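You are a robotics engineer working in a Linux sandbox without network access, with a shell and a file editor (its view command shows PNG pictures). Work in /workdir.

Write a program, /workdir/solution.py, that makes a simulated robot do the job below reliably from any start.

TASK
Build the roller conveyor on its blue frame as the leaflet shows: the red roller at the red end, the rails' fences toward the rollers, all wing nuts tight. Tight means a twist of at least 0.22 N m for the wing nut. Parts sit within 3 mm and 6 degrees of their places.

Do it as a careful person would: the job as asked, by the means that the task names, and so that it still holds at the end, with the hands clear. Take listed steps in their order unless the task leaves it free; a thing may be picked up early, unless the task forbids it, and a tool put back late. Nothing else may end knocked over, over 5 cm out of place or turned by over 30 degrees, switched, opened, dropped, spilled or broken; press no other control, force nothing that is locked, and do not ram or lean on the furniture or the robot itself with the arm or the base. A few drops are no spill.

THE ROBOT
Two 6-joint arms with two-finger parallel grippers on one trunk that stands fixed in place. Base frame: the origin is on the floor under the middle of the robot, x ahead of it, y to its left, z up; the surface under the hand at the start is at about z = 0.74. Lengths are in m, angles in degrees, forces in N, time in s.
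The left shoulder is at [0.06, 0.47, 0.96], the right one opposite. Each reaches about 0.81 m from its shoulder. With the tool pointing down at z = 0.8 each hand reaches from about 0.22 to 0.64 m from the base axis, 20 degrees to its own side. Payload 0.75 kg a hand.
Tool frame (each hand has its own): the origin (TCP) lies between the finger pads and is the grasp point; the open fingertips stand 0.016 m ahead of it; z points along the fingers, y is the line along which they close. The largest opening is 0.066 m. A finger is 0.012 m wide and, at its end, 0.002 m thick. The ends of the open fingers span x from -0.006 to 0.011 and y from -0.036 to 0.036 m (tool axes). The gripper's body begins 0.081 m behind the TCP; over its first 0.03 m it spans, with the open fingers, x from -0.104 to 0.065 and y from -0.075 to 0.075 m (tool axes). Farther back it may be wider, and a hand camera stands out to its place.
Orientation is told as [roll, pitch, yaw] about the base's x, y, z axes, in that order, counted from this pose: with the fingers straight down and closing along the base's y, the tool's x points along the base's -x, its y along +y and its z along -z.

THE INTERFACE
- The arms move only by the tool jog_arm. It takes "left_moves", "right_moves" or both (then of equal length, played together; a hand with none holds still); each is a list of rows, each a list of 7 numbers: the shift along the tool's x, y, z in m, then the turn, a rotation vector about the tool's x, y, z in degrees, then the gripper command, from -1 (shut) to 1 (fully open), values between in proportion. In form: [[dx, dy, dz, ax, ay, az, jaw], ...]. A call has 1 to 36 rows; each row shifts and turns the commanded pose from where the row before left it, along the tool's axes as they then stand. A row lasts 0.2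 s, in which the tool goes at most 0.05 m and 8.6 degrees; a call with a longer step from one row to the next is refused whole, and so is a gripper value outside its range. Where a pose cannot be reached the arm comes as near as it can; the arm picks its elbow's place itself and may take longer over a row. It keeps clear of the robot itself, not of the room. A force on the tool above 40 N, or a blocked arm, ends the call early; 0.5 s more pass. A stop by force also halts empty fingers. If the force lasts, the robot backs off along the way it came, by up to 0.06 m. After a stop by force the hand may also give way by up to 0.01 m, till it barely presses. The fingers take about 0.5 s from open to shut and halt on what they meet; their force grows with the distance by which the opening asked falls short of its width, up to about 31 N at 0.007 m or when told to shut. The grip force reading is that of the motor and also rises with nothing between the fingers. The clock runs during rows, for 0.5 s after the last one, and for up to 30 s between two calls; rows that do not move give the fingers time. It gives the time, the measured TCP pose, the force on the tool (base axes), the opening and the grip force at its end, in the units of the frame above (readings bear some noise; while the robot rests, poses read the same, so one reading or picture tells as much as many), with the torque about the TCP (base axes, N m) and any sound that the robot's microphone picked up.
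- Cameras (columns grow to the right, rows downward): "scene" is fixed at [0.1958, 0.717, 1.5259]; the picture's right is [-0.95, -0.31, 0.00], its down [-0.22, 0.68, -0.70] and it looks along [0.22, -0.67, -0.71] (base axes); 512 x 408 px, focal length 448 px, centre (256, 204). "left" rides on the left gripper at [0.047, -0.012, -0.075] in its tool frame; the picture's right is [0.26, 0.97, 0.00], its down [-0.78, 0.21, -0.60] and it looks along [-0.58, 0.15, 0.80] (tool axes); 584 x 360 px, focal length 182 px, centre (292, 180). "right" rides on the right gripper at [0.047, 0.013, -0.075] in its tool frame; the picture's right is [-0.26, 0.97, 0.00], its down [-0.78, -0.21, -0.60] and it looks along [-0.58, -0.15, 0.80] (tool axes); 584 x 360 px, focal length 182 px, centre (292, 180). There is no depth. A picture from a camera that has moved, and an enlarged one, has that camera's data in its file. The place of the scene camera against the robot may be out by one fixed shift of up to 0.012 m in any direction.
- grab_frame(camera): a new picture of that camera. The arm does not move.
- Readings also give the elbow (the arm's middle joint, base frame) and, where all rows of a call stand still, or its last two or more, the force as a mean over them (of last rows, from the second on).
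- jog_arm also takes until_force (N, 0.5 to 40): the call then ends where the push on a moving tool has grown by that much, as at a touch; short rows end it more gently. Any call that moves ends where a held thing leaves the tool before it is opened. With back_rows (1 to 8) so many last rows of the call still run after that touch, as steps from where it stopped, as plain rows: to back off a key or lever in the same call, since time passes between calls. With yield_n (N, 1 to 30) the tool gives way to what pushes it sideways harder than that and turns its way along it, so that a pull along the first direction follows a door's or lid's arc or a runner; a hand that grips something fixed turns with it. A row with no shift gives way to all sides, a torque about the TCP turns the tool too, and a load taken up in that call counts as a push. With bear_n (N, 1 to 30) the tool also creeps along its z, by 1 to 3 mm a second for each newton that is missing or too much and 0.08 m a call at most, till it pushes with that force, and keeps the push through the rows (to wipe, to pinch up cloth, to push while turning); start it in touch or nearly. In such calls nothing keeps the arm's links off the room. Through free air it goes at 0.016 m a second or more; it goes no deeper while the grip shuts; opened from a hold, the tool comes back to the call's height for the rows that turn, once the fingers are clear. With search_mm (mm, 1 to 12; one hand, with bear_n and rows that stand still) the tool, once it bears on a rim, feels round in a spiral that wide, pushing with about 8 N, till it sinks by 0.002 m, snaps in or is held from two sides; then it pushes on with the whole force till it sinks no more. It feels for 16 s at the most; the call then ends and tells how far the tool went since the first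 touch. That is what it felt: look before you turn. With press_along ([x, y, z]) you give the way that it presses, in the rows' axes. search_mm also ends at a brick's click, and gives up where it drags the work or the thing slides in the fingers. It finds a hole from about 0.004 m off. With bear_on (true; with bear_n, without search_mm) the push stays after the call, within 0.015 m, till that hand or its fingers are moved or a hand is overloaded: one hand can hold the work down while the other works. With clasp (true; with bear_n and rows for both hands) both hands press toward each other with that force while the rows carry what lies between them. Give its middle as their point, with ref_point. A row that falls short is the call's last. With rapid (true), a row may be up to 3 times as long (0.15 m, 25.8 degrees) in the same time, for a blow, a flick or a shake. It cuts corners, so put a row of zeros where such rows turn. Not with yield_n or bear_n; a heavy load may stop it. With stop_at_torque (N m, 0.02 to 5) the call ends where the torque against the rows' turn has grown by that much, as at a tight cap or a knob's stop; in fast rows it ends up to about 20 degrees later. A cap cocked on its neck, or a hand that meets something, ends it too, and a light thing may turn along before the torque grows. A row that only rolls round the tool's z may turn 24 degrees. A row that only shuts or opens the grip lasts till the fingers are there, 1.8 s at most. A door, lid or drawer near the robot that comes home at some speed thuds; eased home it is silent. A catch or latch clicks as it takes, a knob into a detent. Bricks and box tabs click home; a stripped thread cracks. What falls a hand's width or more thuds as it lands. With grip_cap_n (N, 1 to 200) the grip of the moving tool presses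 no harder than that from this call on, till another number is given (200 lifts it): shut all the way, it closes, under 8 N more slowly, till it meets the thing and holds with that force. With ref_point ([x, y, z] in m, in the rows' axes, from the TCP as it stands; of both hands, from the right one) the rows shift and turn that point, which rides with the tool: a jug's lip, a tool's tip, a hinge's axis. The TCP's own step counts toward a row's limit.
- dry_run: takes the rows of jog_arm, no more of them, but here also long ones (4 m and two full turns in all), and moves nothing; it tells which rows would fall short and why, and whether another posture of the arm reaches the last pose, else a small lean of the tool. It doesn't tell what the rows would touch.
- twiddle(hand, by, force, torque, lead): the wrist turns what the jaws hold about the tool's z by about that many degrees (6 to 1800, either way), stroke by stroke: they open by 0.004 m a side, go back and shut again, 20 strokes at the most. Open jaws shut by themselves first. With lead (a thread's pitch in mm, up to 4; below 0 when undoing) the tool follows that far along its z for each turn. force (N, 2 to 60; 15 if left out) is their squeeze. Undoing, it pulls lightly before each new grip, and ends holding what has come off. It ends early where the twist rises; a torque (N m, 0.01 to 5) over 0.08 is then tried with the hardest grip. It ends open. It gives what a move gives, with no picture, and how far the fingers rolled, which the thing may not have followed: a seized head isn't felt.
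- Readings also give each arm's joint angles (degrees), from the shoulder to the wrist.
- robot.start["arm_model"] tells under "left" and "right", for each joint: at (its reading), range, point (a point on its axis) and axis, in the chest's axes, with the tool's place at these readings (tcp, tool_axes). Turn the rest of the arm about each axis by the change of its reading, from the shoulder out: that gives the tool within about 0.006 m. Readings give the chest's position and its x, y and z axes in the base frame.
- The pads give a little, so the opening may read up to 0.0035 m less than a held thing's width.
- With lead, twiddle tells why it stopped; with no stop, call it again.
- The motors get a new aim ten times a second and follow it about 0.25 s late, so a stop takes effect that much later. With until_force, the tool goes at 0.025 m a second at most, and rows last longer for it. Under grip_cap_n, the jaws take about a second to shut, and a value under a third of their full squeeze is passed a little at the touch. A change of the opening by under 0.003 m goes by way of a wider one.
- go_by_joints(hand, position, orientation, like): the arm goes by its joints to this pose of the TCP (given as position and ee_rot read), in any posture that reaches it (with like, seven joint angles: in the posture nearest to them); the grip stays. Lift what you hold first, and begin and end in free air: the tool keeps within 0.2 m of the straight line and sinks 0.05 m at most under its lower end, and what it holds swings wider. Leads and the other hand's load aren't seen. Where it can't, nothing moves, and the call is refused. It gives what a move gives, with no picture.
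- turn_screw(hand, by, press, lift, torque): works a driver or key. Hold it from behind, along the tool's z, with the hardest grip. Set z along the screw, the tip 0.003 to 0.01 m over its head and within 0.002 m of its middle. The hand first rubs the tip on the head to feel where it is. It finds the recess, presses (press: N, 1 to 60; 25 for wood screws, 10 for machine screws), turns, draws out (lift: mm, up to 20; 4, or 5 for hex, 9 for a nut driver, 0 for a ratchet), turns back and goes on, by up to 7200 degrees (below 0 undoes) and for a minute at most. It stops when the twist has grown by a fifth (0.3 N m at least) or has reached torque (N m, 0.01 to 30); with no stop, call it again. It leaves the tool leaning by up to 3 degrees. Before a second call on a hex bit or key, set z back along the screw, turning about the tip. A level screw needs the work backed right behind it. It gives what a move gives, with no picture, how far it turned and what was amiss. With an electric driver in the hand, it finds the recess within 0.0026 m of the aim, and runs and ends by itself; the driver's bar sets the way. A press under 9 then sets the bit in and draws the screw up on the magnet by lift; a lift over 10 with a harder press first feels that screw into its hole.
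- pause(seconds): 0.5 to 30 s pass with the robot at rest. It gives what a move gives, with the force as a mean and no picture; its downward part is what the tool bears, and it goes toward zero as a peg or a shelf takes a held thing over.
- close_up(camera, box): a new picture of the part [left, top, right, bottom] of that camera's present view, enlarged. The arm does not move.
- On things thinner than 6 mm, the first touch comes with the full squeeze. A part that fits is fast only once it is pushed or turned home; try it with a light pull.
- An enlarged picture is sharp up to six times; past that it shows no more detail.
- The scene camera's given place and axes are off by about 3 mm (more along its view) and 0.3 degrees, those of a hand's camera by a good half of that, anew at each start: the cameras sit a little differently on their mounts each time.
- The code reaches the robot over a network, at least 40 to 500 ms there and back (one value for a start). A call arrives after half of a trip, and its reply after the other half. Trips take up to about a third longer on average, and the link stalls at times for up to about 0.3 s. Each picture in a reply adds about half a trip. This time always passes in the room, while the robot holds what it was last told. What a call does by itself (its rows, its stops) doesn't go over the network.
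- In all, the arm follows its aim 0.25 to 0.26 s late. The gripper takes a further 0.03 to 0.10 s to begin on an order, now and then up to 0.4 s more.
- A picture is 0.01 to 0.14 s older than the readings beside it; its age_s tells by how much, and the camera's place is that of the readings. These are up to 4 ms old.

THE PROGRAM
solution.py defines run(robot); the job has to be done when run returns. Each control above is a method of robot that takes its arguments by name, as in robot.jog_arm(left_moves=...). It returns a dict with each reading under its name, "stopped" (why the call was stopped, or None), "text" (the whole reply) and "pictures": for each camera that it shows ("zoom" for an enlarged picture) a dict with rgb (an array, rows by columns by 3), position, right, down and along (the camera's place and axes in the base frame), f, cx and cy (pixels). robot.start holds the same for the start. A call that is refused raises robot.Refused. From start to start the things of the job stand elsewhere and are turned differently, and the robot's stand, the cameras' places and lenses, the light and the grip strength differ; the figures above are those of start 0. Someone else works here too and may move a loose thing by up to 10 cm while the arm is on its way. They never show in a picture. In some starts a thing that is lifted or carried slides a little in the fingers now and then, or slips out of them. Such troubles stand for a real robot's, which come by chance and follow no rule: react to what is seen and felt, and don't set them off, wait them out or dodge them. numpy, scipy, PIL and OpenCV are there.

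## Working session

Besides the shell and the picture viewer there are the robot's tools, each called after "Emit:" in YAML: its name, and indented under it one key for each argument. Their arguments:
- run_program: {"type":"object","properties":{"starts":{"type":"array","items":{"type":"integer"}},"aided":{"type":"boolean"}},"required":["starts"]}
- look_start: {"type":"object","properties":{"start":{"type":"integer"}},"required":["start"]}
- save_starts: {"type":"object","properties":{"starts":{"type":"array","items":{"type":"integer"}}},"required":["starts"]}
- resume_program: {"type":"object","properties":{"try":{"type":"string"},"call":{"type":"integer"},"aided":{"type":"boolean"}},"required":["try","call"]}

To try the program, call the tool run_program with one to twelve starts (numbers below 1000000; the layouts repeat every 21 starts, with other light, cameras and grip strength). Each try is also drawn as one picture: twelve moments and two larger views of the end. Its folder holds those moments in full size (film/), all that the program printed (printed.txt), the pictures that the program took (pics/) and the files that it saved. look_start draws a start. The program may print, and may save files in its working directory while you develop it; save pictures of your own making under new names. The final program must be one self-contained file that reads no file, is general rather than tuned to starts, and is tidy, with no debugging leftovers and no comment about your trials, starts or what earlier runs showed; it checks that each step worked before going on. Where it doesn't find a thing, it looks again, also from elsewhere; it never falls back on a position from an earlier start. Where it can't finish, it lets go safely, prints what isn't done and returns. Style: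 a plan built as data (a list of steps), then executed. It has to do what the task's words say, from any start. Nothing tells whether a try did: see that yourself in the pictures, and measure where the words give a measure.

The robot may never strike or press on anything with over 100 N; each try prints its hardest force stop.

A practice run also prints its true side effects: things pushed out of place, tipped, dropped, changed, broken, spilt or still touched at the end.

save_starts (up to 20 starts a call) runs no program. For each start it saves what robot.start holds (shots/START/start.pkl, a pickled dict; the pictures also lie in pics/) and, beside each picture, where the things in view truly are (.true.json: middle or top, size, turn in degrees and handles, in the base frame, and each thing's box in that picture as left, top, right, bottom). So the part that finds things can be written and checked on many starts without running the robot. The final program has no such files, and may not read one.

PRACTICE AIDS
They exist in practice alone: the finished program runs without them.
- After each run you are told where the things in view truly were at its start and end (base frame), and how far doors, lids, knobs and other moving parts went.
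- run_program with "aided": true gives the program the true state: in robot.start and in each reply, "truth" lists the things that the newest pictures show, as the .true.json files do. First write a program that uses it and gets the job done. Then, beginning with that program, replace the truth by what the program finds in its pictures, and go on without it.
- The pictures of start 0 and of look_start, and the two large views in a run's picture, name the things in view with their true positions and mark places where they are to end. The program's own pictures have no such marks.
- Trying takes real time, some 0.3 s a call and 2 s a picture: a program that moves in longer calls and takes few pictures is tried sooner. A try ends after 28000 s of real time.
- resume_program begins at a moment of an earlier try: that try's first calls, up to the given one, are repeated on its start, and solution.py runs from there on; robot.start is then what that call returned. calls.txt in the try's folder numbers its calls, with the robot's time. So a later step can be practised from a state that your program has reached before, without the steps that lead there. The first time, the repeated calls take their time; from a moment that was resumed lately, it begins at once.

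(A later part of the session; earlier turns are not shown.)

```bash
cd /workdir && cat src/a_geometry.py src/b_parts.py src/c_belief.py
```

```text
"""Builds the roller conveyor on its blue frame with two arms and their hand cameras.

Lengths are in mm and angles in radians. Places are in the base frame, with z = 0 on the table.
"""
from collections import namedtuple
from itertools import product

import cv2
import numpy as np
from scipy.spatial import ConvexHull
from scipy.spatial.transform import Rotation

DEG = np.pi / 180
TABLE_Z = 740.0
UP = np.array([0.0, 0.0, 1.0])


class Trouble(Exception):
    """Something did not work out; the step that met it may be tried again."""


# ---------------------------------------------------------------- poses

def pose(x=0.0, y=0.0, z=0.0, turn=(0, 0, 0)):
    """A 4 x 4 pose from a shift and a rotation vector."""
    T = np.eye(4)
    T[:3, :3] = cv2.Rodrigues(np.array(turn, float))[0]
    T[:3, 3] = x, y, z
    return T


def rx(angle):
    return pose(turn=(angle, 0, 0))


def ry(angle):
    return pose(turn=(0, angle, 0))


def rz(angle):
    return pose(turn=(0, 0, angle))


def inv(T):
    back = np.eye(4)
    back[:3, :3] = T[:3, :3].T
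    back[:3, 3] = -T[:3, 3] @ T[:3, :3]
    return back


def apply(T, points):
    return np.asarray(points) @ T[:3, :3].T + T[:3, 3]


def moved(T, by):
    """T shifted by by[:3] and turned by by[3:], both in its own axes."""
    return T @ pose(*by[:3], turn=by[3:])


def between(A, B):
    """The six numbers that move A to B."""
    T = inv(A) @ B
    return np.r_[T[:3, 3], Rotation.from_matrix(T[:3, :3]).as_rotvec()]


def raised(T, height):
    return pose(z=height) @ T


def norm(v):
    return np.linalg.norm(v, axis=-1)


def unit(v):
    return v / (norm(v)[..., None] + 1e-12)


def swing(a, b):
    """The shortest turn that takes direction a to direction b."""
    axis = np.cross(a, b)
    return pose(turn=unit(axis) * np.arctan2(norm(axis), np.dot(a, b)))


def adjoint(T):
    """Maps a small motion in the axes of T to the same motion about the world's origin."""
    A = np.zeros((6, 6))
    A[:3, :3] = A[3:, 3:] = T[:3, :3]
    A[:3, 3:] = np.cross(T[:3, 3], T[:3, :3].T).T
    return A


def ramp(value, zero, one):
    return np.clip((value - zero) / (one - zero), 0, 1)


# ---------------------------------------------------------------- shapes

class Shape:
    """A union of convex solids, with sample points along its edges and along the rims of its holes."""

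    def __init__(self, solids, spacing, rims=(), exact_above=-np.inf):
        self.solids = [np.array(solid, float) for solid in solids]
        self.corners = np.vstack(self.solids)
        self.middle = (self.corners.min(0) + self.corners.max(0)) / 2
        self.radius = norm(self.corners - self.middle).max()
        planes, self.first_plane, rows = [], [], []
        for solid in self.solids:
            hull = ConvexHull(solid)
            self.first_plane.append(len(planes))
            planes += list(np.unique(hull.equations.round(6), axis=0))
            for (i, k), j in np.ndenumerate(hull.neighbors):
                n1, n2 = hull.equations[[i, j], :3]
                if j > i and n1 @ n2 < 0.9995:
                    a, b = solid[np.delete(hull.simplices[i], k)]
                    count = max(1, round(norm(b - a) / spacing))
                    rows += [(a + (b - a) * (m + 0.5) / count, unit(b - a), n1, n2) for m in range(count)]
        for rim in map(np.array, rims):
            rows += [((a + b) / 2, unit(b - a), UP, UP) for a, b in zip(rim, np.roll(rim, 1, 0))]
        self.planes = np.array(planes, np.float32)
        rows = np.array([row for row in rows if row[0][2] > exact_above])
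        for face in (2, 3):
            rows = rows[self.distance(rows[:, 0] + 0.2 * rows[:, face]) > 0.05]
        self.points, self.along, self.face1, self.face2 = rows.transpose(1, 0, 2)
        bend = (self.face1 * self.face2).sum(1)
        self.sharp = (bend < 0.6) | (bend > 0.9999)

    def heights(self, points):
        return np.float32(points) @ self.planes[:, :3].T + self.planes[:, 3]

    def distance(self, points):
        """A lower bound of each point's distance from the shape; below zero inside it."""
        return np.maximum.reduceat(self.heights(points), self.first_plane, axis=1).min(1)

    def hides(self, points, eye, grown):
        """Which points lie behind the shape, made thicker by `grown`, as seen from the eye."""
        a, b = self.heights(points) - grown, self.heights(eye) - grown
        crossing = a / np.where(a == b, 1e-6, a - b)
        enter = np.where(a > 0, np.where(b > 0, 2, crossing), 0)
        leave = np.where((a <= 0) & (b > 0), crossing, 1)
        return (np.maximum.reduceat(enter, self.first_plane, axis=1)
                < np.minimum.reduceat(leave, self.first_plane, axis=1)).any(1)


BOTH = (-1, 1)
NOTCH_X, NOTCH_YS = 69.9, (-105, -35, 35, 105)
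STUD_X, STUD_Y, STUD_TOP = 76.0, 148.0, 75.5
FRAME_TOP, RAIL_THICKNESS = 58.0, 3.0


def box(xs, ys, zs):
    return list(product(xs, ys, zs))


def about(middle, half):
    return middle - half, middle + half


def ring(radius, z, count=24, x=0, y=0):
    return [(x + radius * np.cos(a), y + radius * np.sin(a), z) for a in np.arange(count) * 2 * np.pi / count]


def frame_shape():
    """x runs across the conveyor and y along it, with the red end at -y."""
    solids = [box(about(0, STUD_X), about(end * 147.9, 9.9), (5.7, 25.5)) for end in BOTH]
    for side, end in product(BOTH, BOTH):
        x, y = side * 75.8, end * 147.9
        solids.append(box(about(x, 11.65), about(y, 11.35), (0, FRAME_TOP - 0.15)))
        stud = (16, side * STUD_X, end * STUD_Y)
        solids.append(ring(4, 57, *stud) + ring(4, STUD_TOP - 1, *stud) + ring(3.5, STUD_TOP, *stud))
    cuts = [-137] + [y for notch in NOTCH_YS for y in about(notch, 9.4)] + [137]
    for x in about(0, NOTCH_X):
        solids.append(box(about(x, 2.5), about(0, 137), (10.5, 34)))
        for a, b in zip(cuts[::2], cuts[1::2]):
            solids.append(box(about(x, 2.5), (a, b), (33, 56)) + box(about(x, 1.8), (a + 0.7, b - 0.7), [FRAME_TOP]))
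    return Shape(solids, 3)


def bush_shape():
    """x runs along the side plate that it sits on, y along the axle."""
    solids = []
    for ys, half, z0 in (((-7.05, -3.05), 13, 0), ((3.05, 7.05), 13, 0), ((-3.5, 3.5), 9, 4)):
        solids.append(box(about(0, half), ys, (z0, 13.35)))
        prong = ((4.45, z0), (half, z0), (half, 27.3), (5.55, 27.3), (4.45, 25.4))
        solids += [[(side * x, y, z) for x, z in prong for y in ys] for side in BOTH]
    for side, start in product(BOTH, (0, 30, 60)):
        arc = [(4.45 * np.sin(a * DEG), 17.8 - 4.45 * np.cos(a * DEG)) for a in (start, start + 30)]
        solids.append([(side * x, y, z) for x, z in arc + [(5.5, 12.3)] for y in about(0, 7.05)])
    return Shape(solids, 1.5)


def roller_shape():
    """The axle runs along x."""
    return Shape([[(z, x, y) for x, y, z in ring(radius, -half, count) + ring(radius, half, count)]
                  for radius, half, count in ((20, 59, 40), (4, 78, 16))], 3)


def rail_shape():
    """x runs along the rail, and the fence stands at +y."""
    solids = [box(about(0, 160), about(0, 12), (0, RAIL_THICKNESS)), box(about(0, 108), (9, 12), (0, 30))]
    return Shape(solids, 3, [ring(4.85, RAIL_THICKNESS, x=x) for x in about(0, STUD_Y)])


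def nut_shape():
    """The wings stand out along x."""
    wing = ((6.5, 0), (19.2, 13.1), (18.1, 20), (13, 20), (6.5, 10.7))
    solids = [[(side * x, y, z) for x, z in wing for y in about(0, 1.55)] for side in BOTH]
    return Shape(solids + [ring(7.2, 0) + ring(8, 0.8) + ring(8, 10.2) + ring(7.2, 11)], 1.5, [ring(4.2, 11)])


def finger_shape(side):
    """One finger in tool axes, with the gripper shut."""
    def slab(outline):
        return [(x, side * (0.07 + 0.1 * (16.6 - z) + out), z) for x, z, thick in outline for out in (0, thick)]
    waist = [(19.7, -40, 21.1), (-21.7, -40, 21.1)]
    knuckle = [(x, z, 19) for x, z, _ in ring(7.9, 0, 16, 23, -53.4)]
    return Shape([slab(waist + [(8.63, 16.6, 1.1), (-1.74, 16.6, 1.1)]),
                  slab(waist + knuckle + [(-27.3, -56, 21.1), (-27.3, -68, 21.1)])], 2, exact_above=-36)


FINGERS = [finger_shape(side) for side in BOTH]
FINGERTIP = np.array([3.45, 0, 16.6])
PALM = Shape([box((-104, 65), about(0, 75), (-130, -81)), box((35, 65), about(0, 32), (-90, -61))], 15)


# ---------------------------------------------------------------- the kit

# T: the tool's pose in the part's axes; width: of the part between the fingers;
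# fitting: whether the part can be put into the conveyor with this grip.
Grip = namedtuple("Grip", "T width fitting")

# colour: what to search the pictures for; rests: how it can lie, the usual way first;
# twins: the turns that leave it looking the same; entry: how far above its place it first meets the frame.
Kind = namedtuple("Kind", "name shape colour rests twins grips entry")


def grips(point, yaws, width, fitting_tilt, most_tilt=50):
    """Grips with the fingertips around a point, tilted about the line along which the fingers close."""
    return [Grip(pose(*point) @ rz(yaw * DEG) @ ry(np.pi + tilt * DEG) @ pose(*-FINGERTIP), width, abs(tilt) <= fitting_tilt)
            for yaw in yaws for tilt in range(-most_tilt, most_tilt + 1, 5)]


def lying(shape, turn):
    return raised(turn, -apply(turn, shape.corners)[:, 2].min())


def kinds():
    half_turns = [pose(), rz(np.pi)]
    frame, bush, roller, rail, nut = frame_shape(), bush_shape(), roller_shape(), rail_shape(), nut_shape()
    yield Kind("frame", frame, "blue", [pose()], [pose()],
               [grip for y in (-70, 0, 70) for grip in grips((-NOTCH_X, y, 38), (-90, 90), 5, -1)], 0)
    yield Kind("saddle bush", bush, "grey", [lying(bush, turn) for turn in (pose(), rx(np.pi / 2), ry(np.pi / 2), rx(np.pi))],
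               half_turns, grips((0, 0, 9), [0], 14.1, 35) + grips((0, 0, 12), [90], 26, -1), FRAME_TOP - 30)
    for name, colour in (("steel roller", "grey"), ("red roller", "red")):
        yield Kind(name, roller, colour, [pose(z=35), pose(z=20)],
                   [turn @ rx(spin * DEG) for turn in half_turns for spin in range(-30, 31, 6)],
                   grips((0, 0, -8), [0], 40, 30), FRAME_TOP + 4 - 47.4)
    yield Kind("guide rail", rail, "yellow", [pose(), lying(rail, rx(-np.pi / 2))], [pose()],
               grips((0, 10.5, 12), (0, 180), 3, 35), STUD_TOP - FRAME_TOP)
    yield Kind("wing nut", nut, "grey", [pose()], half_turns,
               grips((-FINGERTIP[0], 0, 3), [0], 16, 0, 0) + grips((0, 0, 5.5), [0], 16, -1),
               STUD_TOP - FRAME_TOP - RAIL_THICKNESS)


FRAME, BUSH, STEEL_ROLLER, RED_ROLLER, RAIL, NUT = kinds()
KIT = [FRAME] + [RAIL] * 2 + [RED_ROLLER] + [STEEL_ROLLER] * 3 + [BUSH] * 8 + [NUT] * 4


# ---------------------------------------------------------------- where things are

class Belief:
    """A Kalman filter over the joints' offsets, the cameras' mounts and the poses of all things."""

    def __init__(self):
        self.nodes, self.cov = [], np.zeros((0, 0))

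    def add(self, node):
        self.nodes.append(node)
        self.cov = np.pad(self.cov, (0, 6))
        return slice(len(self.cov) - 6, len(self.cov))

    def blur(self, node, cov, kept=1.0):
        """Keeps that share of what is known about the node and adds doubt."""
        self.cov[node.slot] *= kept
        self.cov[:, node.slot] *= kept
        self.cov[node.slot, node.slot] += cov

    def predict(self, camera, node):
        """The node's pose in the camera's axes, its derivative by the state and its covariance."""
        T = node.world()
        A = adjoint(inv(T)) @ (node.motions() - camera.motions())
        return inv(camera.world()) @ T, A, A @ self.cov @ A.T

    def update(self, camera, node, seen, information):
        """Takes in that the camera has seen the node at that pose."""
        done = np.zeros(len(self.cov))
        for _ in range(3):
            T, A, S = self.predict(camera, node)
            gain = self.cov @ A.T @ information @ np.linalg.inv(S @ information + np.eye(6))
            change = gain @ (between(T, seen) + A @ done) - done
            done += change
            for other in self.nodes:
                other.nudge(change[other.slot])
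        self.cov -= gain @ (A @ self.cov)
        self.cov = (self.cov + self.cov.T) / 2


def variances(spread):
    """A covariance from three deviations in mm and three in degrees."""
    return np.diag((np.array(spread) * [1, 1, 1, DEG, DEG, DEG]) ** 2)


class Node:
    """An uncertain pose, fixed to its parent or, with none, to the table."""

    def __init__(self, belief, parent=None, T=None, spread=0.0, shape=None):
        self.belief, self.slot, self.shape = belief, belief.add(self), shape
        self.put(parent, pose() if T is None else T, spread)

    def put(self, parent, T, spread):
        self.parent, self.T = parent, T
        self.loosen(spread, kept=0)

    def loosen(self, spread, kept=1.0):
        """Adds doubt, given in the parent's axes."""
        B = np.kron(np.eye(2), self.T[:3, :3].T)
        self.belief.blur(self, B @ variances(spread) @ B.T, kept)

    def world(self):
        return self.parent.world() @ self.T if self.parent else self.T

    def motions(self):
        J = self.parent.motions() if self.parent else np.zeros((6, len(self.belief.cov)))
        J[:, self.slot] = self.own_motions()
        return J

    def own_motions(self):
        return adjoint(self.world())

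    def nudge(self, by):
        self.T = moved(self.T, by)
```

```bash
cd /workdir && cat src/d_arm.py
```

```text
# ---------------------------------------------------------------- arms

UPPER_ARM, ELBOW_JOG, FOREARM, HAND = 300.0, 60.0, 300.0, 200.0
JOINT_AXES = (2, 1, 1, 2, 1, 2)
LINKS = (pose(), pose(ELBOW_JOG, 0, UPPER_ARM), pose(z=FOREARM), pose(), pose(), pose(z=HAND))
JOINT_MIN = np.array([-120, -80, 15, -100, 15, -166]) * DEG
JOINT_MAX = np.array([120, 67.5, 150, 100, 118, 166]) * DEG
LONGEST_REACH = 596.0
WIDEST = 66.0


def chain(shoulder, q):
    """The tool's pose and each joint's motion about the world's origin."""
    T, motions = pose(*shoulder), np.zeros((6, 6))
    places = np.zeros((6, 3))
    for j, (axis, link) in enumerate(zip(JOINT_AXES, LINKS)):
        places[j], motions[3:, j] = T[:3, 3], T[:3, axis]
        T = T @ pose(turn=np.eye(3)[axis] * q[j]) @ link
    motions[:3] = np.cross(places, motions[3:].T).T
    return T, motions


def joints_for(shoulder, T, longest=605.0):
    """Joint angles for one tool pose or a stack of them, and how far the wrist would be from the shoulder."""
    wrist = T[..., :3, 3] - HAND * T[..., :3, 2] - shoulder
    reach = norm(wrist)
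    span, upper = np.clip(reach, 50, longest), np.hypot(UPPER_ARM, ELBOW_JOG)
    slope, waist = np.arccos(wrist[..., 2] / reach), np.arctan2(wrist[..., 1], wrist[..., 0])
    lift = slope - np.arccos((upper ** 2 + span ** 2 - FOREARM ** 2) / (2 * upper * span))
    lift = lift - np.arctan2(ELBOW_JOG, UPPER_ARM)
    pitch = slope + np.arccos((FOREARM ** 2 + span ** 2 - upper ** 2) / (2 * FOREARM * span))
    R = Rotation.from_euler("ZY", np.stack([waist, pitch], -1)).inv().as_matrix() @ T[..., :3, :3]
    return np.stack([waist, lift, pitch - lift, np.arctan2(R[..., 1, 2], R[..., 0, 2]),
                     np.arccos(R[..., 2, 2]), np.arctan2(R[..., 2, 1], -R[..., 2, 0])], -1), reach


class Joints(Node):
    """The tool's pose by the joints' readings and their offsets."""

    def __init__(self, belief, shoulder):
        self.shoulder, self.reading, self.offset = shoulder, np.zeros(6), np.zeros(6)
        super().__init__(belief)
        belief.blur(self, np.diag((np.array([1.2, 1, 1, 3.5, 2.5, 3]) * DEG) ** 2))

    def own_motions(self):
        return self.axes

    def nudge(self, by):
        self.offset = self.offset + by
        self.T, self.axes = chain(self.shoulder, self.reading + self.offset)


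class Arm:
    """Moves one arm by its joints, leading each by the slack that its friction gives it."""

    WOBBLE = np.array([0.5, 0.5, 0.5, 0.12, 0.12, 0.12])
    SAG = np.array([0, 0.4, 0, 0, 0, 0]) * DEG
    SLACK = np.array([0.3, 0.72, 0.42, 0.1, 0.08, 0.22]) * DEG
    TRIAL_SHIFTS = np.array(list(product(*[np.linspace(-8, 8, 33)] * 3))) * [1, 1, 2.5]

    def __init__(self, robot, belief, name):
        self.robot, self.name = robot, name
        self.side = 1 if name == "left" else -1
        self.shoulder = np.array([60, 470 * self.side, 960 - TABLE_Z])
        self.joints = Joints(belief, self.shoulder)
        self.tool = Node(belief, self.joints, spread=self.WOBBLE)
        self.fingers = [Node(belief, self.tool, shape=shape) for shape in FINGERS]
        self.read(robot.start)
        picture = robot.start["pictures"][name]
        u, _, vt = np.linalg.svd(np.c_[picture["right"], picture["down"], picture["along"]])
        lens = pose(*(np.array(picture["position"]) * 1000 - TABLE_Z * UP))
        lens[:3, :3] = u @ vt
        self.camera = Node(belief, self.tool, inv(self.tool.world()) @ lens, (2, 2, 2, 0.25, 0.25, 0.25))
        self.whole_view = Picture(picture)
        self.aim, self.jaw, self.held = self.joints.reading, WIDEST, None

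    @property
    def q(self):
        return self.joints.reading + self.joints.offset

    def read(self, reply):
        T = pose(*(np.array(reply[self.name + "_position"]) * 1000 - TABLE_Z * UP))
        T[:3, :3] = Rotation.from_euler("xyz", reply[self.name + "_ee_rot"], degrees=True).as_matrix() * [-1, 1, -1]
        reading = joints_for(self.shoulder, T)[0]
        kept = 0.99 * np.exp(-norm(reading - self.joints.reading) / (30 * DEG))
        self.tool.T = moved(pose(), kept * between(pose(), self.tool.T))
        self.tool.loosen(self.WOBBLE * np.sqrt(1 - kept ** 2), kept)
        self.joints.reading = reading
        self.joints.nudge(0)
        self.reply, self.opening = reply, reply[self.name + "_opening"] * 1000
        for side, finger in zip(BOTH, self.fingers):
            finger.put(self.tool, pose(y=side * self.opening / 2), (0.05, 0.2, 0.05, 0.05, 0.05, 0.05))

    def solve(self, T):
        return joints_for(self.shoulder, T @ inv(self.tool.T), LONGEST_REACH)[0]

    def strain(self, T):
        """How awkward tool poses are for this arm: infinite where it cannot work in them."""
        q, reach = joints_for(self.shoulder, T)
        able = ((q > JOINT_MIN) & (q < JOINT_MAX)).all(-1) & (reach < LONGEST_REACH - 4)
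        lean = np.arccos(np.clip(-T[..., 2, 2], -1, 1))
        cost = (lean / (30 * DEG)) ** 2 + ramp(reach, 550, 590) ** 2 + 0.3 * (q[..., 5] / np.pi) ** 2
        return np.where(able, cost, np.inf)

    def send(self, aims, jaw, **options):
        """Plays one row for each aim. Tells why the robot stopped early, if it did."""
        self.jaw = float(np.clip(jaw, 0, WIDEST))
        for first in range(0, len(aims), 36):
            rows, at = [], chain(self.shoulder, self.aim)[0]
            for self.aim in aims[first:first + 36]:
                to = chain(self.shoulder, self.aim)[0]
                rows.append([*(between(at, to) / [1000, 1000, 1000, DEG, DEG, DEG]).tolist(), 2 * self.jaw / WIDEST - 1])
                at = to
            self.read(self.robot.jog_arm(**{self.name + "_moves": rows}, **options))
            if self.reply["stopped"]:
                self.aim = self.joints.reading - self.SAG
                return self.reply["stopped"]
        return None

    def take_up_slack(self, went):
        """After a free move, each joint that went somewhere trails its aim by its whole slack."""
        lead = np.clip(self.aim + self.SAG - self.joints.reading, -self.SLACK, self.SLACK)
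        self.aim = self.joints.reading - self.SAG + np.where(abs(went) > 0.12 * DEG, self.SLACK * np.sign(went), lead)

    def glide(self, path, jaw=None, speed=40.0, touching=False):
        """Goes through a list of joint angles, at `speed` mm a row at most."""
        aims, at, aim = [], self.q, self.aim
        for goal in path:
            end = goal - self.joints.offset - self.SAG + self.SLACK * np.clip((goal - at) / (0.2 * DEG), -1, 1)
            T, axes = chain(self.shoulder, (at + goal) / 2)
            motion = adjoint(inv(T)) @ axes @ (end - aim)
            count = int(max(norm(motion[:3]) / speed, norm(motion[3:]) / (7 * DEG))) + 1
            aims += list(np.linspace(aim, end, count + 1)[1:])
            last, at, aim = at, goal, end
        if len(aims) > 1:
            aims.insert(-1, 0.7 * aims[-1] + 0.3 * aims[-2])
        if self.send(aims + aims[-1:], self.jaw if jaw is None else jaw):
            raise Trouble(f"the {self.name} arm was stopped: {self.reply['stopped']}")
        if not touching:
            self.take_up_slack(self.q - last)

    def inch(self, by, touching=False):
        """Shifts the tool a little, by the shift of the aim that does it best through the joints' slack."""
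        J = adjoint(pose(*-self.joints.T[:3, 3])) @ self.joints.axes
        shifts, before = self.TRIAL_SHIFTS + by, self.q
        lead = self.aim + self.SAG - self.joints.reading + shifts @ np.linalg.inv(J)[:, :3].T
        miss = (lead - np.clip(lead, -self.SLACK, self.SLACK)) @ J[:3].T - by
        best = shifts[(norm(miss * [1, 1, 0.5]) ** 2 + 0.001 * norm(shifts) ** 2).argmin()]
        if self.send([joints_for(self.shoulder, pose(*best) @ chain(self.shoulder, self.aim)[0])[0]] * 2, self.jaw):
            raise Trouble(f"the {self.name} arm was stopped: {self.reply['stopped']}")
        LOG(2, 'inch', by, 'cmd', best, 'went', J[:3] @ (self.q - before), 'F', self.reply[self.name + '_ft_force'])  #DEV
        if not touching:
            self.take_up_slack(self.q - before)

    def line(self, T, jaw=None, **options):
        """Goes straight to a tool pose."""
        start = self.tool.world()
        way = between(start, T)
        count = int(norm(way[:3]) / 12) + 1
        self.glide([self.solve(moved(start, way * (k + 1) / count)) for k in range(count)], jaw, **options)

    def settle(self, T, point, within):
        """Works a point, given in tool axes, to where it would be with the tool at T."""
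        for _ in range(10):
            miss = apply(T, point) - apply(self.tool.world(), point)
            if norm(miss * [1, 1, 0.5]) < within:
                break
            self.inch(miss)
        LOG(1, 'settle', _, miss, between(self.tool.world(), T)[3:] / DEG)  #DEV

    def grip(self, width):
        self.send([self.aim] * 3, width)
```

```bash
cd /workdir && cat src/e_vision.py
```

```text
# ---------------------------------------------------------------- pictures

Sighting = namedtuple("Sighting", "quality T information share")


def sample(image, pixels):
    return cv2.remap(image, np.ascontiguousarray(pixels, np.float32), None, cv2.INTER_LINEAR,
                     borderMode=cv2.BORDER_REPLICATE)


def fill(mask, outlines, grown=0):
    """Paints the convex hulls of sets of pixels, widened by that many pixels."""
    for pixels in outlines:
        hull = cv2.convexHull(np.int32(np.clip(pixels, -1e4, 1e4) * 8))
        cv2.fillConvexPoly(mask, hull, 1, shift=3)
        if grown >= 1:
            cv2.polylines(mask, [hull], True, 1, int(2 * grown), shift=3)
    return mask


class Picture:
    """A camera's picture with its lens. All poses here are in the camera's axes."""

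    def __init__(self, picture):
        self.rgb, self.f = np.float32(picture["rgb"]), picture["f"]
        self.centre = np.array([picture["cx"], picture["cy"]]) - 0.5
        self.size = np.array(self.rgb.shape[1::-1])
        self.layers = {}

    def pixels(self, points):
        return points[..., :2] / np.maximum(points[..., 2:], 1) * self.f + self.centre

    def shows(self, points):
        pixels = self.pixels(points)
        return ((pixels > 3) & (pixels < self.size - 4)).all(-1) & (points[..., 2] > 10)

    def tones(self):
        """Brightness, redness and blueness, in logarithms."""
        r, g, b = cv2.split(np.log(cv2.GaussianBlur(self.rgb, (0, 0), 0.7) + 12))
        return (r + g + b) / 3, r - g, b - g

    def layer(self, scale):
        """The image to find edges in: plain colours at the finest scale, mostly hue at the coarser ones."""
        if scale not in self.layers:
            image = self.rgb if scale == 1 else cv2.merge(self.tones()) * np.float32([70, 160, 160])
            self.layers[scale] = cv2.GaussianBlur(image, (0, 0), 0.7 * scale)
        return self.layers[scale]

    def colours(self):
        """How much each pixel looks like each material, judged against the table's own colour."""
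        light, red, blue = self.tones()
        wood = (red > 0.1) & (red < 0.6) & (blue < -0.2) & (blue > -2.6 * red)
        if wood.sum() < 500:
            raise Trouble("the table is not in view")
        red, blue = red / np.median(red[wood]), blue / np.median(blue[wood])
        lit = ramp(light - np.median(light[wood]), -1.2, -0.8)
        found = {"blue": ramp(blue, -0.3, -0.6) * ramp(red, -0.4, -0.8) * lit,
                 "red": ramp(red, 1.8, 2.5),
                 "yellow": ramp(blue - red, 0.55, 0.9) * ramp(blue, 0.9, 1.2)}
        found["wood"] = ramp(abs(blue - red), 0.6, 0.4) * ramp(blue + red, 1.2, 1.5) * (1 - found["red"])
        odd = abs(light - cv2.medianBlur(np.uint8(40 * light), 31) / np.float32(40))
        found["grey"] = (np.maximum(ramp(blue + red, 1.7, 1.1), ramp(odd, 0.25, 0.6))
                         * (1 - found["blue"]) * (1 - found["red"]) * (1 - found["yellow"]))
        return found

    def silhouette(self, bodies, grown=0):
        outlines = [apply(T, solid) for shape, T in bodies for solid in shape.solids]
        return fill(np.zeros(self.rgb.shape[:2], np.float32),
                    [self.pixels(points) for points in outlines if points[:, 2].min() > 5], grown)

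    def outline(self, shape, T, blockers):
        """The shape's edge points that can be seen, how plainly each should show, and what share is not hidden."""
        eye, points = inv(T)[:3, 3], apply(T, shape.points)
        view = unit(eye - shape.points)
        a, b = (shape.face1 * view).sum(1), (shape.face2 * view).sum(1)
        contour = (a > 0) != (b > 0)
        index = np.flatnonzero(contour | (shape.sharp & (a > 0.12) & (b > 0.12)))
        index = facing = index[~shape.hides(shape.points[index], eye, -0.05)]
        index = index[self.shows(points[index])]
        for other, place in blockers:
            middle = apply(place, other.middle)
            near = index[norm(np.cross(unit(points[index]), middle)) < other.radius + 2]
            if len(near):
                back = inv(place)
                index = np.setdiff1d(index, near[other.hides(apply(back, points[near]), back[:3, 3], 0.4)], True)
        return index, 0.3 + 0.7 * contour[index], len(index) / len(facing)

    def project(self, shape, T, index):
        """The edge points' pixels, the edges' normals, and how a move of the shape shifts them along these."""
        points = apply(T, shape.points[index])
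        normals = unit(np.cross(points, shape.along[index] @ T[:3, :3].T)[:, :2])
        slope = np.c_[normals, -(normals * points[:, :2]).sum(1) / points[:, 2]] * self.f / points[:, 2:] @ T[:3, :3]
        return self.pixels(points), normals, np.c_[slope, np.cross(shape.points[index], slope)]

    def edges(self, pixels, normals, scale, reach):
        """How far along each normal the likeliest edge lies, in pixels, and whether there is one."""
        steps = np.arange(-reach - 2, reach + 3)
        across = pixels[:, None] + normals[:, None] * steps[:, None] * scale
        aside = normals[:, None, ::-1] * [1.5 * scale, -1.5 * scale]
        profile = sum(sample(self.layer(scale), across + side * aside) for side in (-1, 0, 1)) / 3
        contrast = norm(profile[:, 2:] - profile[:, :-2])
        before, here, after = contrast[:, :-2], contrast[:, 1:-1], contrast[:, 2:]
        peak = (here > before) & (here >= after) & (here > 8)
        best = np.arange(len(peak)), (peak * np.sqrt(here) * np.exp(-0.8 * (steps[2:-2] / reach) ** 2)).argmax(1)
        a, b, c = before[best], here[best], after[best]
        return scale * (steps[2:-2][best[1]] + peak[best] * (a - c) / np.minimum(2 * (a - 2 * b + c), -1e-6)), peak[best]

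    def slide(self, shape, T, blockers, reach):
        """T swung about the camera, by up to `reach` pixels, to where its outline lies on edges."""
        index = self.outline(shape, T, blockers)[0]
        if len(index) < 10:
            return T
        pixels, normals, _ = self.project(shape, T, index[::len(index) // 120 + 1])
        scale = 1.5 if reach < 15 else 3 if reach < 45 else 6
        steps = np.arange(-round(reach / scale), round(reach / scale) + 1) * scale
        shifts = np.array(list(product(steps, steps)))
        ahead, behind = (sample(self.layer(scale), (pixels + side * scale * normals)[:, None] + shifts) for side in BOTH)
        shift = shifts[(np.sqrt(norm(ahead - behind)).sum(0) * (1 - 0.1 * (norm(shifts) / reach) ** 2)).argmax()]
        middle = pixels.mean(0) - self.centre
        return swing(np.r_[middle, self.f], np.r_[middle + shift, self.f]) @ T

    def fit(self, shape, T, blockers, expected, cov, scales):
        """Pulls the shape's outline from T onto the picture's edges, coarse to fine."""
        prior = np.linalg.inv(cov)
        for scale, reach in [(scale, 4) for scale in scales] + [(1, 3), (1, 2)]:
            index, plainness, share = self.outline(shape, T, blockers)
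            if len(index) < 15:
                return Sighting(0, T, None, 0)
            for _ in range(2):
                pixels, normals, J = self.project(shape, T, index)
                offset, found = self.edges(pixels, normals, scale, reach)
                pull, step = prior @ between(T, expected), np.zeros(6)
                for _ in range(4):
                    miss = (offset - J @ step) / (scale * reach)
                    weight = found / (1 + (miss / 0.3) ** 2) ** 2 / (0.6 * scale * reach) ** 2
                    information = J.T * weight @ J
                    step = np.linalg.solve(information + prior, J.T @ (weight * offset) + pull)
                T = moved(T, step)
        tolerance = 0.7 + 0.1 * self.f / apply(T, shape.points[index])[:, 2]
        floor = variances([0.1] * 3 + [6 / shape.radius] * 3)
        information = np.linalg.solve(np.eye(6) + information @ floor, information)
        return Sighting(np.average(found & (abs(offset - J @ step) < tolerance), weights=plainness), T, information, share)

    def track(self, shape, expected, cov, blockers, enough, tries):
        """Finds a shape near its expected pose, starting from other likely poses while the fit is poor."""
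        index = self.outline(shape, expected, blockers)[0]
        if len(index) < 20:
            return Sighting(0, expected, None, 0)
        J = self.project(shape, expected, index)[2]
        doubt = np.sqrt(((J @ cov) * J).sum(1).mean())
        scales = [scale for scale in (6, 3, 1.5) if scale < min(doubt, 0.05 * shape.radius * self.f / norm(expected[:3, 3]))]
        draws = np.random.default_rng(0).multivariate_normal(np.zeros(6), cov, tries - 1)
        best = None
        for draw in [np.zeros(6), *draws]:
            T = moved(expected, draw)
            if doubt > 2:
                T = self.slide(shape, T, blockers, min(3 * doubt, 90))
            seen = self.fit(shape, T, blockers, expected, cov, scales)
            if best is None or seen.quality > best.quality:
                best = seen
            if best.quality > enough:
                break
        return best
```

```bash
cd /workdir && cat src/f_bench.py src/g_moves.py
```

```text
# ---------------------------------------------------------------- the bench as the cameras show it

CELL, MAP_CORNER, MAP_SIZE = 3.0, np.array([120.0, -660.0]), (250, 540)
MAP_POINTS = np.dstack(np.meshgrid(*map(np.arange, MAP_SIZE))) * CELL + MAP_CORNER
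GAZE = unit(np.array([-0.2, 0.0, 1.0]))
GOOD_FIT, FAIR_FIT = 0.75, 0.6


def on_table(shift, turn):
    """The spread of a pose that is unsure only along the table."""
    return shift, shift, 0.1, 0.1, 0.1, turn


def footprint(bodies, grown=0.0):
    """The table map's cells under these shapes."""
    return fill(np.zeros(MAP_SIZE[::-1], np.uint8),
                [(apply(T, solid)[:, :2] - MAP_CORNER) / CELL for shape, T in bodies for solid in shape.solids], grown / CELL)


def matches(overhead, shape, turns, count):
    """The best places and turns for a shape on a map of its colour: it must cover the colour and little must lie around it."""
    half = int((shape.radius + 25) / CELL)
    scores = []
    for turn in turns:
        outlines = [apply(turn, solid)[:, :2] / CELL + half for solid in shape.solids]
        core, near, far = (fill(np.zeros((2 * half + 1,) * 2, np.float32), outlines, grown) for grown in (0, 4, 7))
        scores.append(cv2.filter2D(overhead, -1, core / core.sum() - (far - near) / (far - near).sum()))
    best, which = np.max(scores, 0), np.argmax(scores, 0)
    for _ in range(count):
        cell = np.unravel_index(best.argmax(), best.shape)
        if best[cell] < 0.2:
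            return
        T = pose(*MAP_POINTS[cell]) @ turns[which[cell]]
        best *= 1 - footprint([(shape, T)], 12)
        yield T


class Thing(Node):
    """A part of the kit. Its parent is the hand that holds it, or the frame once it is fitted."""

    def __init__(self, belief, kind):
        super().__init__(belief, shape=kind.shape)
        self.kind, self.known = kind, False


class Bench:
    """Knows the arms, the things and the bare table, and keeps that up to date from pictures."""

    def __init__(self, robot):
        self.robot, self.belief = robot, Belief()
        self.arms = [Arm(robot, self.belief, name) for name in ("right", "left")]
        self.things = [Thing(self.belief, kind) for kind in KIT]
        self.frame, self.probe = self.things[0], Node(self.belief)
        self.table = np.zeros(MAP_SIZE[::-1], np.uint8)

    def known(self, *but):
        return [thing for thing in self.things if thing.known and thing not in but]

    def snap(self, arm, points=None, margin=8.0):
        """A picture from the hand's camera, enlarged as far as these points allow."""
        view = arm.whole_view
        if points is not None:
            points = apply(inv(arm.camera.world()), points)
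            points = points[view.shows(points)]
        if points is not None and len(points):
            pixels, border = view.pixels(points), margin * view.f / points[:, 2:]
            low, high = (pixels - border).min(0), (pixels + border).max(0)
            size = view.size * max(1 / 6, *(high - low) / view.size)
            if size[0] < 0.85 * view.size[0]:
                corner = np.clip((low + high - size) / 2, 0, view.size - size)
                reply = self.robot.close_up(camera=arm.name, box=np.r_[corner, corner + size].tolist())
                return Picture(reply["pictures"]["zoom"])
        return Picture(self.robot.grab_frame(camera=arm.name)["pictures"][arm.name])

    def in_view(self, arm, nodes):
        back = inv(arm.camera.world())
        return [(node.shape, back @ node.world()) for node in nodes]

    def blockers(self, arm, node):
        return self.in_view(arm, [other for other in arm.fingers + self.known() if other is not node])

    def sight(self, arm, picture, node, tries=4, share=0.15):
        """Finds a node in the picture near where it is believed to be, and learns from it."""
        expected, _, cov = self.belief.predict(arm.camera, node)
        seen = picture.track(node.shape, expected, cov, self.blockers(arm, node), GOOD_FIT, tries)
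        SEEN(self, arm, node, expected, cov, seen)  #DEV
        if seen.quality < FAIR_FIT or seen.share < share:
            return False
        self.belief.update(arm.camera, node, seen.T, seen.information)
        return True

    def look(self, arm, node, **options):
        return self.sight(arm, self.snap(arm, apply(node.world(), node.shape.points)), node, **options)

    def overhead(self, arm, picture, image, height):
        """An image laid out on the table map, as if all that it shows were at that height."""
        camera = arm.camera.world()
        places = np.dstack([MAP_POINTS, np.full(self.table.shape, height)])
        points = apply(inv(camera), places)
        steep = unit(camera[:3, 3] - places)[..., 2] > 0.6
        return sample(np.float32(image), picture.pixels(points)) * (picture.shows(points) & steep)

    def discover_frame(self, arm, picture):
        colours = picture.colours()
        blue, red = (self.overhead(arm, picture, colours[name], 35) for name in ("blue", "red"))
        turns = [rz(yaw * DEG) for yaw in range(-90, 90, 4)]
        for T in matches(cv2.dilate(blue + red, np.ones((3, 3))), FRAME.shape, turns, 2):
            redness = (red - blue) * footprint([(FRAME.shape, T)], 9)
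            if (redness * ((MAP_POINTS - T[:2, 3]) @ T[:2, 1])).sum() > 0:
                T = T @ rz(np.pi)
            self.frame.put(None, T, on_table(30, 8))
            expected, _, cov = self.belief.predict(arm.camera, self.frame)
            cov = np.linalg.inv(np.linalg.inv(cov) + np.linalg.inv(variances((5, 5, 20, 6, 6, 2))))
            seen = picture.track(FRAME.shape, expected, cov, self.blockers(arm, self.frame), 1, 10)
            if seen.quality > FAIR_FIT and seen.share > 0.5:
                self.belief.update(arm.camera, self.frame, seen.T, seen.information)
                self.frame.known = True
                return True
        return False

    def missing(self, kind):
        return [thing for thing in self.things if thing.kind is kind and not thing.known]

    def identify(self, arm, guesses):
        """Looks closely at one place and takes the best of these (kind, pose) guesses, if it fits well."""
        picture = self.snap(arm, np.vstack([apply(T, kind.shape.corners) for kind, T in guesses]), 15)
        trials = []
        for kind, T in guesses:
            self.probe.put(None, T, on_table(6, 8))
            expected, _, cov = self.belief.predict(arm.camera, self.probe)
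            seen = picture.track(kind.shape, expected, cov, self.blockers(arm, None), 1, 1)
            trials.append((seen.quality * (seen.share > 0.7), kind, T, seen))
        quality, kind, T, seen = max(trials, key=lambda trial: trial[0])
        LOG(1, 'identify', kind.name, T[:2, 3], np.array(sorted(t[0] for t in trials)[-4:]), 'other', max([t[0] for t in trials if t[1] is not kind] + [0]))  #DEV
        NOTE('fit', tag='identify ' + kind.name, kind=kind.name, T=seen.T, quality=quality, blockers=self.blockers(arm, None))  #DEV
        if quality > GOOD_FIT and self.missing(kind):
            thing = self.missing(kind)[0]
            thing.put(None, T, on_table(20, 30))
            self.belief.update(arm.camera, thing, seen.T, seen.information)
            thing.known = True

    def search(self, arm):
        """Takes a picture, maps the bare table in it and identifies the things that are still missing."""
        picture = self.snap(arm)
        if self.frame.known:
            self.sight(arm, picture, self.frame, tries=1, share=0.3)
        colours = picture.colours()
        open_view = 1 - picture.silhouette(self.in_view(arm, arm.fingers), 6)
        self.table |= self.overhead(arm, picture, colours["wood"] * open_view, 0) > 0.5
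        for kinds_ in ((RAIL,), (RED_ROLLER,), (STEEL_ROLLER,), (BUSH, NUT)):
            first, wanted = kinds_[0], sum(len(self.missing(kind)) for kind in kinds_)
            if not wanted:
                continue
            unexplained = colours[first.colour] * (1 - picture.silhouette(self.in_view(arm, self.known()), 4))
            overhead = self.overhead(arm, picture, unexplained, apply(first.rests[0], first.shape.middle)[2])
            turns = [pose()] if first is BUSH else [rz(yaw * DEG) for yaw in range(0, 180, 5)]
            yaws = range(0, 180, 20) if first is BUSH else (0, 180) if first is RAIL else [0]
            for T in matches(overhead, first.shape, turns, wanted + 2):
                if any(map(self.missing, kinds_)) and self.in_plain_view(arm, first.shape, T @ first.rests[0]):
                    self.identify(arm, [(kind, T @ rz(yaw * DEG) @ kind.rests[0]) for kind in kinds_ for yaw in yaws])

    def in_plain_view(self, arm, shape, T):
        return arm.whole_view.outline(shape, inv(arm.camera.world()) @ T, self.blockers(arm, None))[2] > 0.7


# ---------------------------------------------------------------- getting about

TRUNK_FRONT, TRUNK_TOP = 175.0, 98.0
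SURVEY = ((490, 40), (330, 120), (300, 430), (300, 680), (500, 330), (660, 300), (640, 40))
CALIBRATION = (((490, 40), 340, 0), ((470, 70), 260, -60), ((470, 30), 270, 50))


class Scout(Bench):
    """Moves the arms over the bench and looks around with them."""

    def __init__(self, robot):
        super().__init__(robot)
        self.out = list(self.arms)

    def load(self, arm):
        """The corners of the hand and of what it holds, in tool axes."""
        carried = [node for node in arm.fingers + self.known() if node.parent is arm.tool]
        return np.vstack([PALM.corners] + [apply(node.T, node.shape.corners) for node in carried])

    def travel(self, arm, goal, jaw=None):
        """Takes the tool to a pose: up, across above everything, and down. The other arm makes way first."""
        for other in self.out:
            if other is not arm:
                self.withdraw(other)
        self.out = [arm]
        self.cross(arm, goal, jaw)

    def withdraw(self, arm):
        self.cross(arm, chain(arm.shoulder, np.array([10 * arm.side, -25, 115, 0, 90, 0]) * DEG)[0])

    def cross(self, arm, goal, jaw=None):
        load, start = self.load(arm), arm.tool.world()
        level = 15 + max([STUD_TOP] + [apply(thing.world(), thing.shape.corners)[:, 2].max()
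                                       for thing in self.known() if thing.parent is not arm.tool])

        def aloft(T):
            return raised(T, max(0, level - apply(T, load)[:, 2].min()))

        def upright(A, B):
            count = int(np.ceil(abs(B[2, 3] - A[2, 3]) / 20))
            return [arm.solve(A + (B - A) * (k + 1) / count) for k in range(count)]

        path = upright(start, aloft(start))
        if path and jaw is not None and jaw != arm.jaw:
            arm.glide(path)
            path = []
        first, last = arm.solve(aloft(start)), arm.solve(aloft(goal))
        count = int(max(norm(goal[:3, 3] - start[:3, 3]) / 60, norm(last - first) / (12 * DEG))) + 1
        for q in np.linspace(first, last, count + 1)[1:-1]:
            T = aloft(chain(arm.shoulder, q)[0])
            intrusion = TRUNK_FRONT + 15 - apply(T, load[len(PALM.corners):])[:, 0].min()
            path.append(arm.solve(pose(x=max(0, intrusion)) @ T))
        arm.glide(path + [last] + upright(aloft(goal), goal), jaw)

    def view(self, arm, place, distance=340, yaw=0, jaw=WIDEST):
        """Points the clear part of a hand's camera at a place on the table."""
        outward = unit(np.r_[place - arm.shoulder[:2], 0])
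        tool = rz((yaw - 15) * arm.side * DEG) @ ry(np.pi) @ pose(*-(arm.camera.T[:3, 3] + distance * GAZE))
        poses = np.array([pose(*place, turn=np.cross(outward, UP) * lean * DEG) @ tool for lean in range(0, 50, 5)])
        strain = arm.strain(poses)
        if np.isfinite(strain.min()):
            self.travel(arm, poses[strain.argmin()], jaw)

    def calibrate(self, arm):
        """Learns the camera's mount from the fingers, and the joints' offsets from several views of the frame."""
        views = 0
        for (x, y), distance, yaw in CALIBRATION + tuple((place, 340, 0) for place in SURVEY):
            place = np.array([x, y * arm.side], float)
            self.view(arm, (place + self.frame.T[:2, 3]) / 2 if self.frame.known else place, distance, yaw)
            picture = self.snap(arm)
            views += self.sight(arm, picture, self.frame, 12, 0.3) if self.frame.known else self.discover_frame(arm, picture)
            if views == len(CALIBRATION):
                break
        else:
            raise Trouble("the frame is not found")
        for width in (14, 45):
            arm.grip(width)
            picture = self.snap(arm, np.vstack([apply(finger.world(), finger.shape.points) for finger in arm.fingers]), 1)
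            for finger in arm.fingers:
                self.sight(arm, picture, finger)

    def survey(self):
        """Finds the frame and all parts."""
        for arm in self.arms:
            self.calibrate(arm)
            for x, y in SURVEY:
                self.view(arm, np.array([x, y * arm.side]))
                self.search(arm)
```

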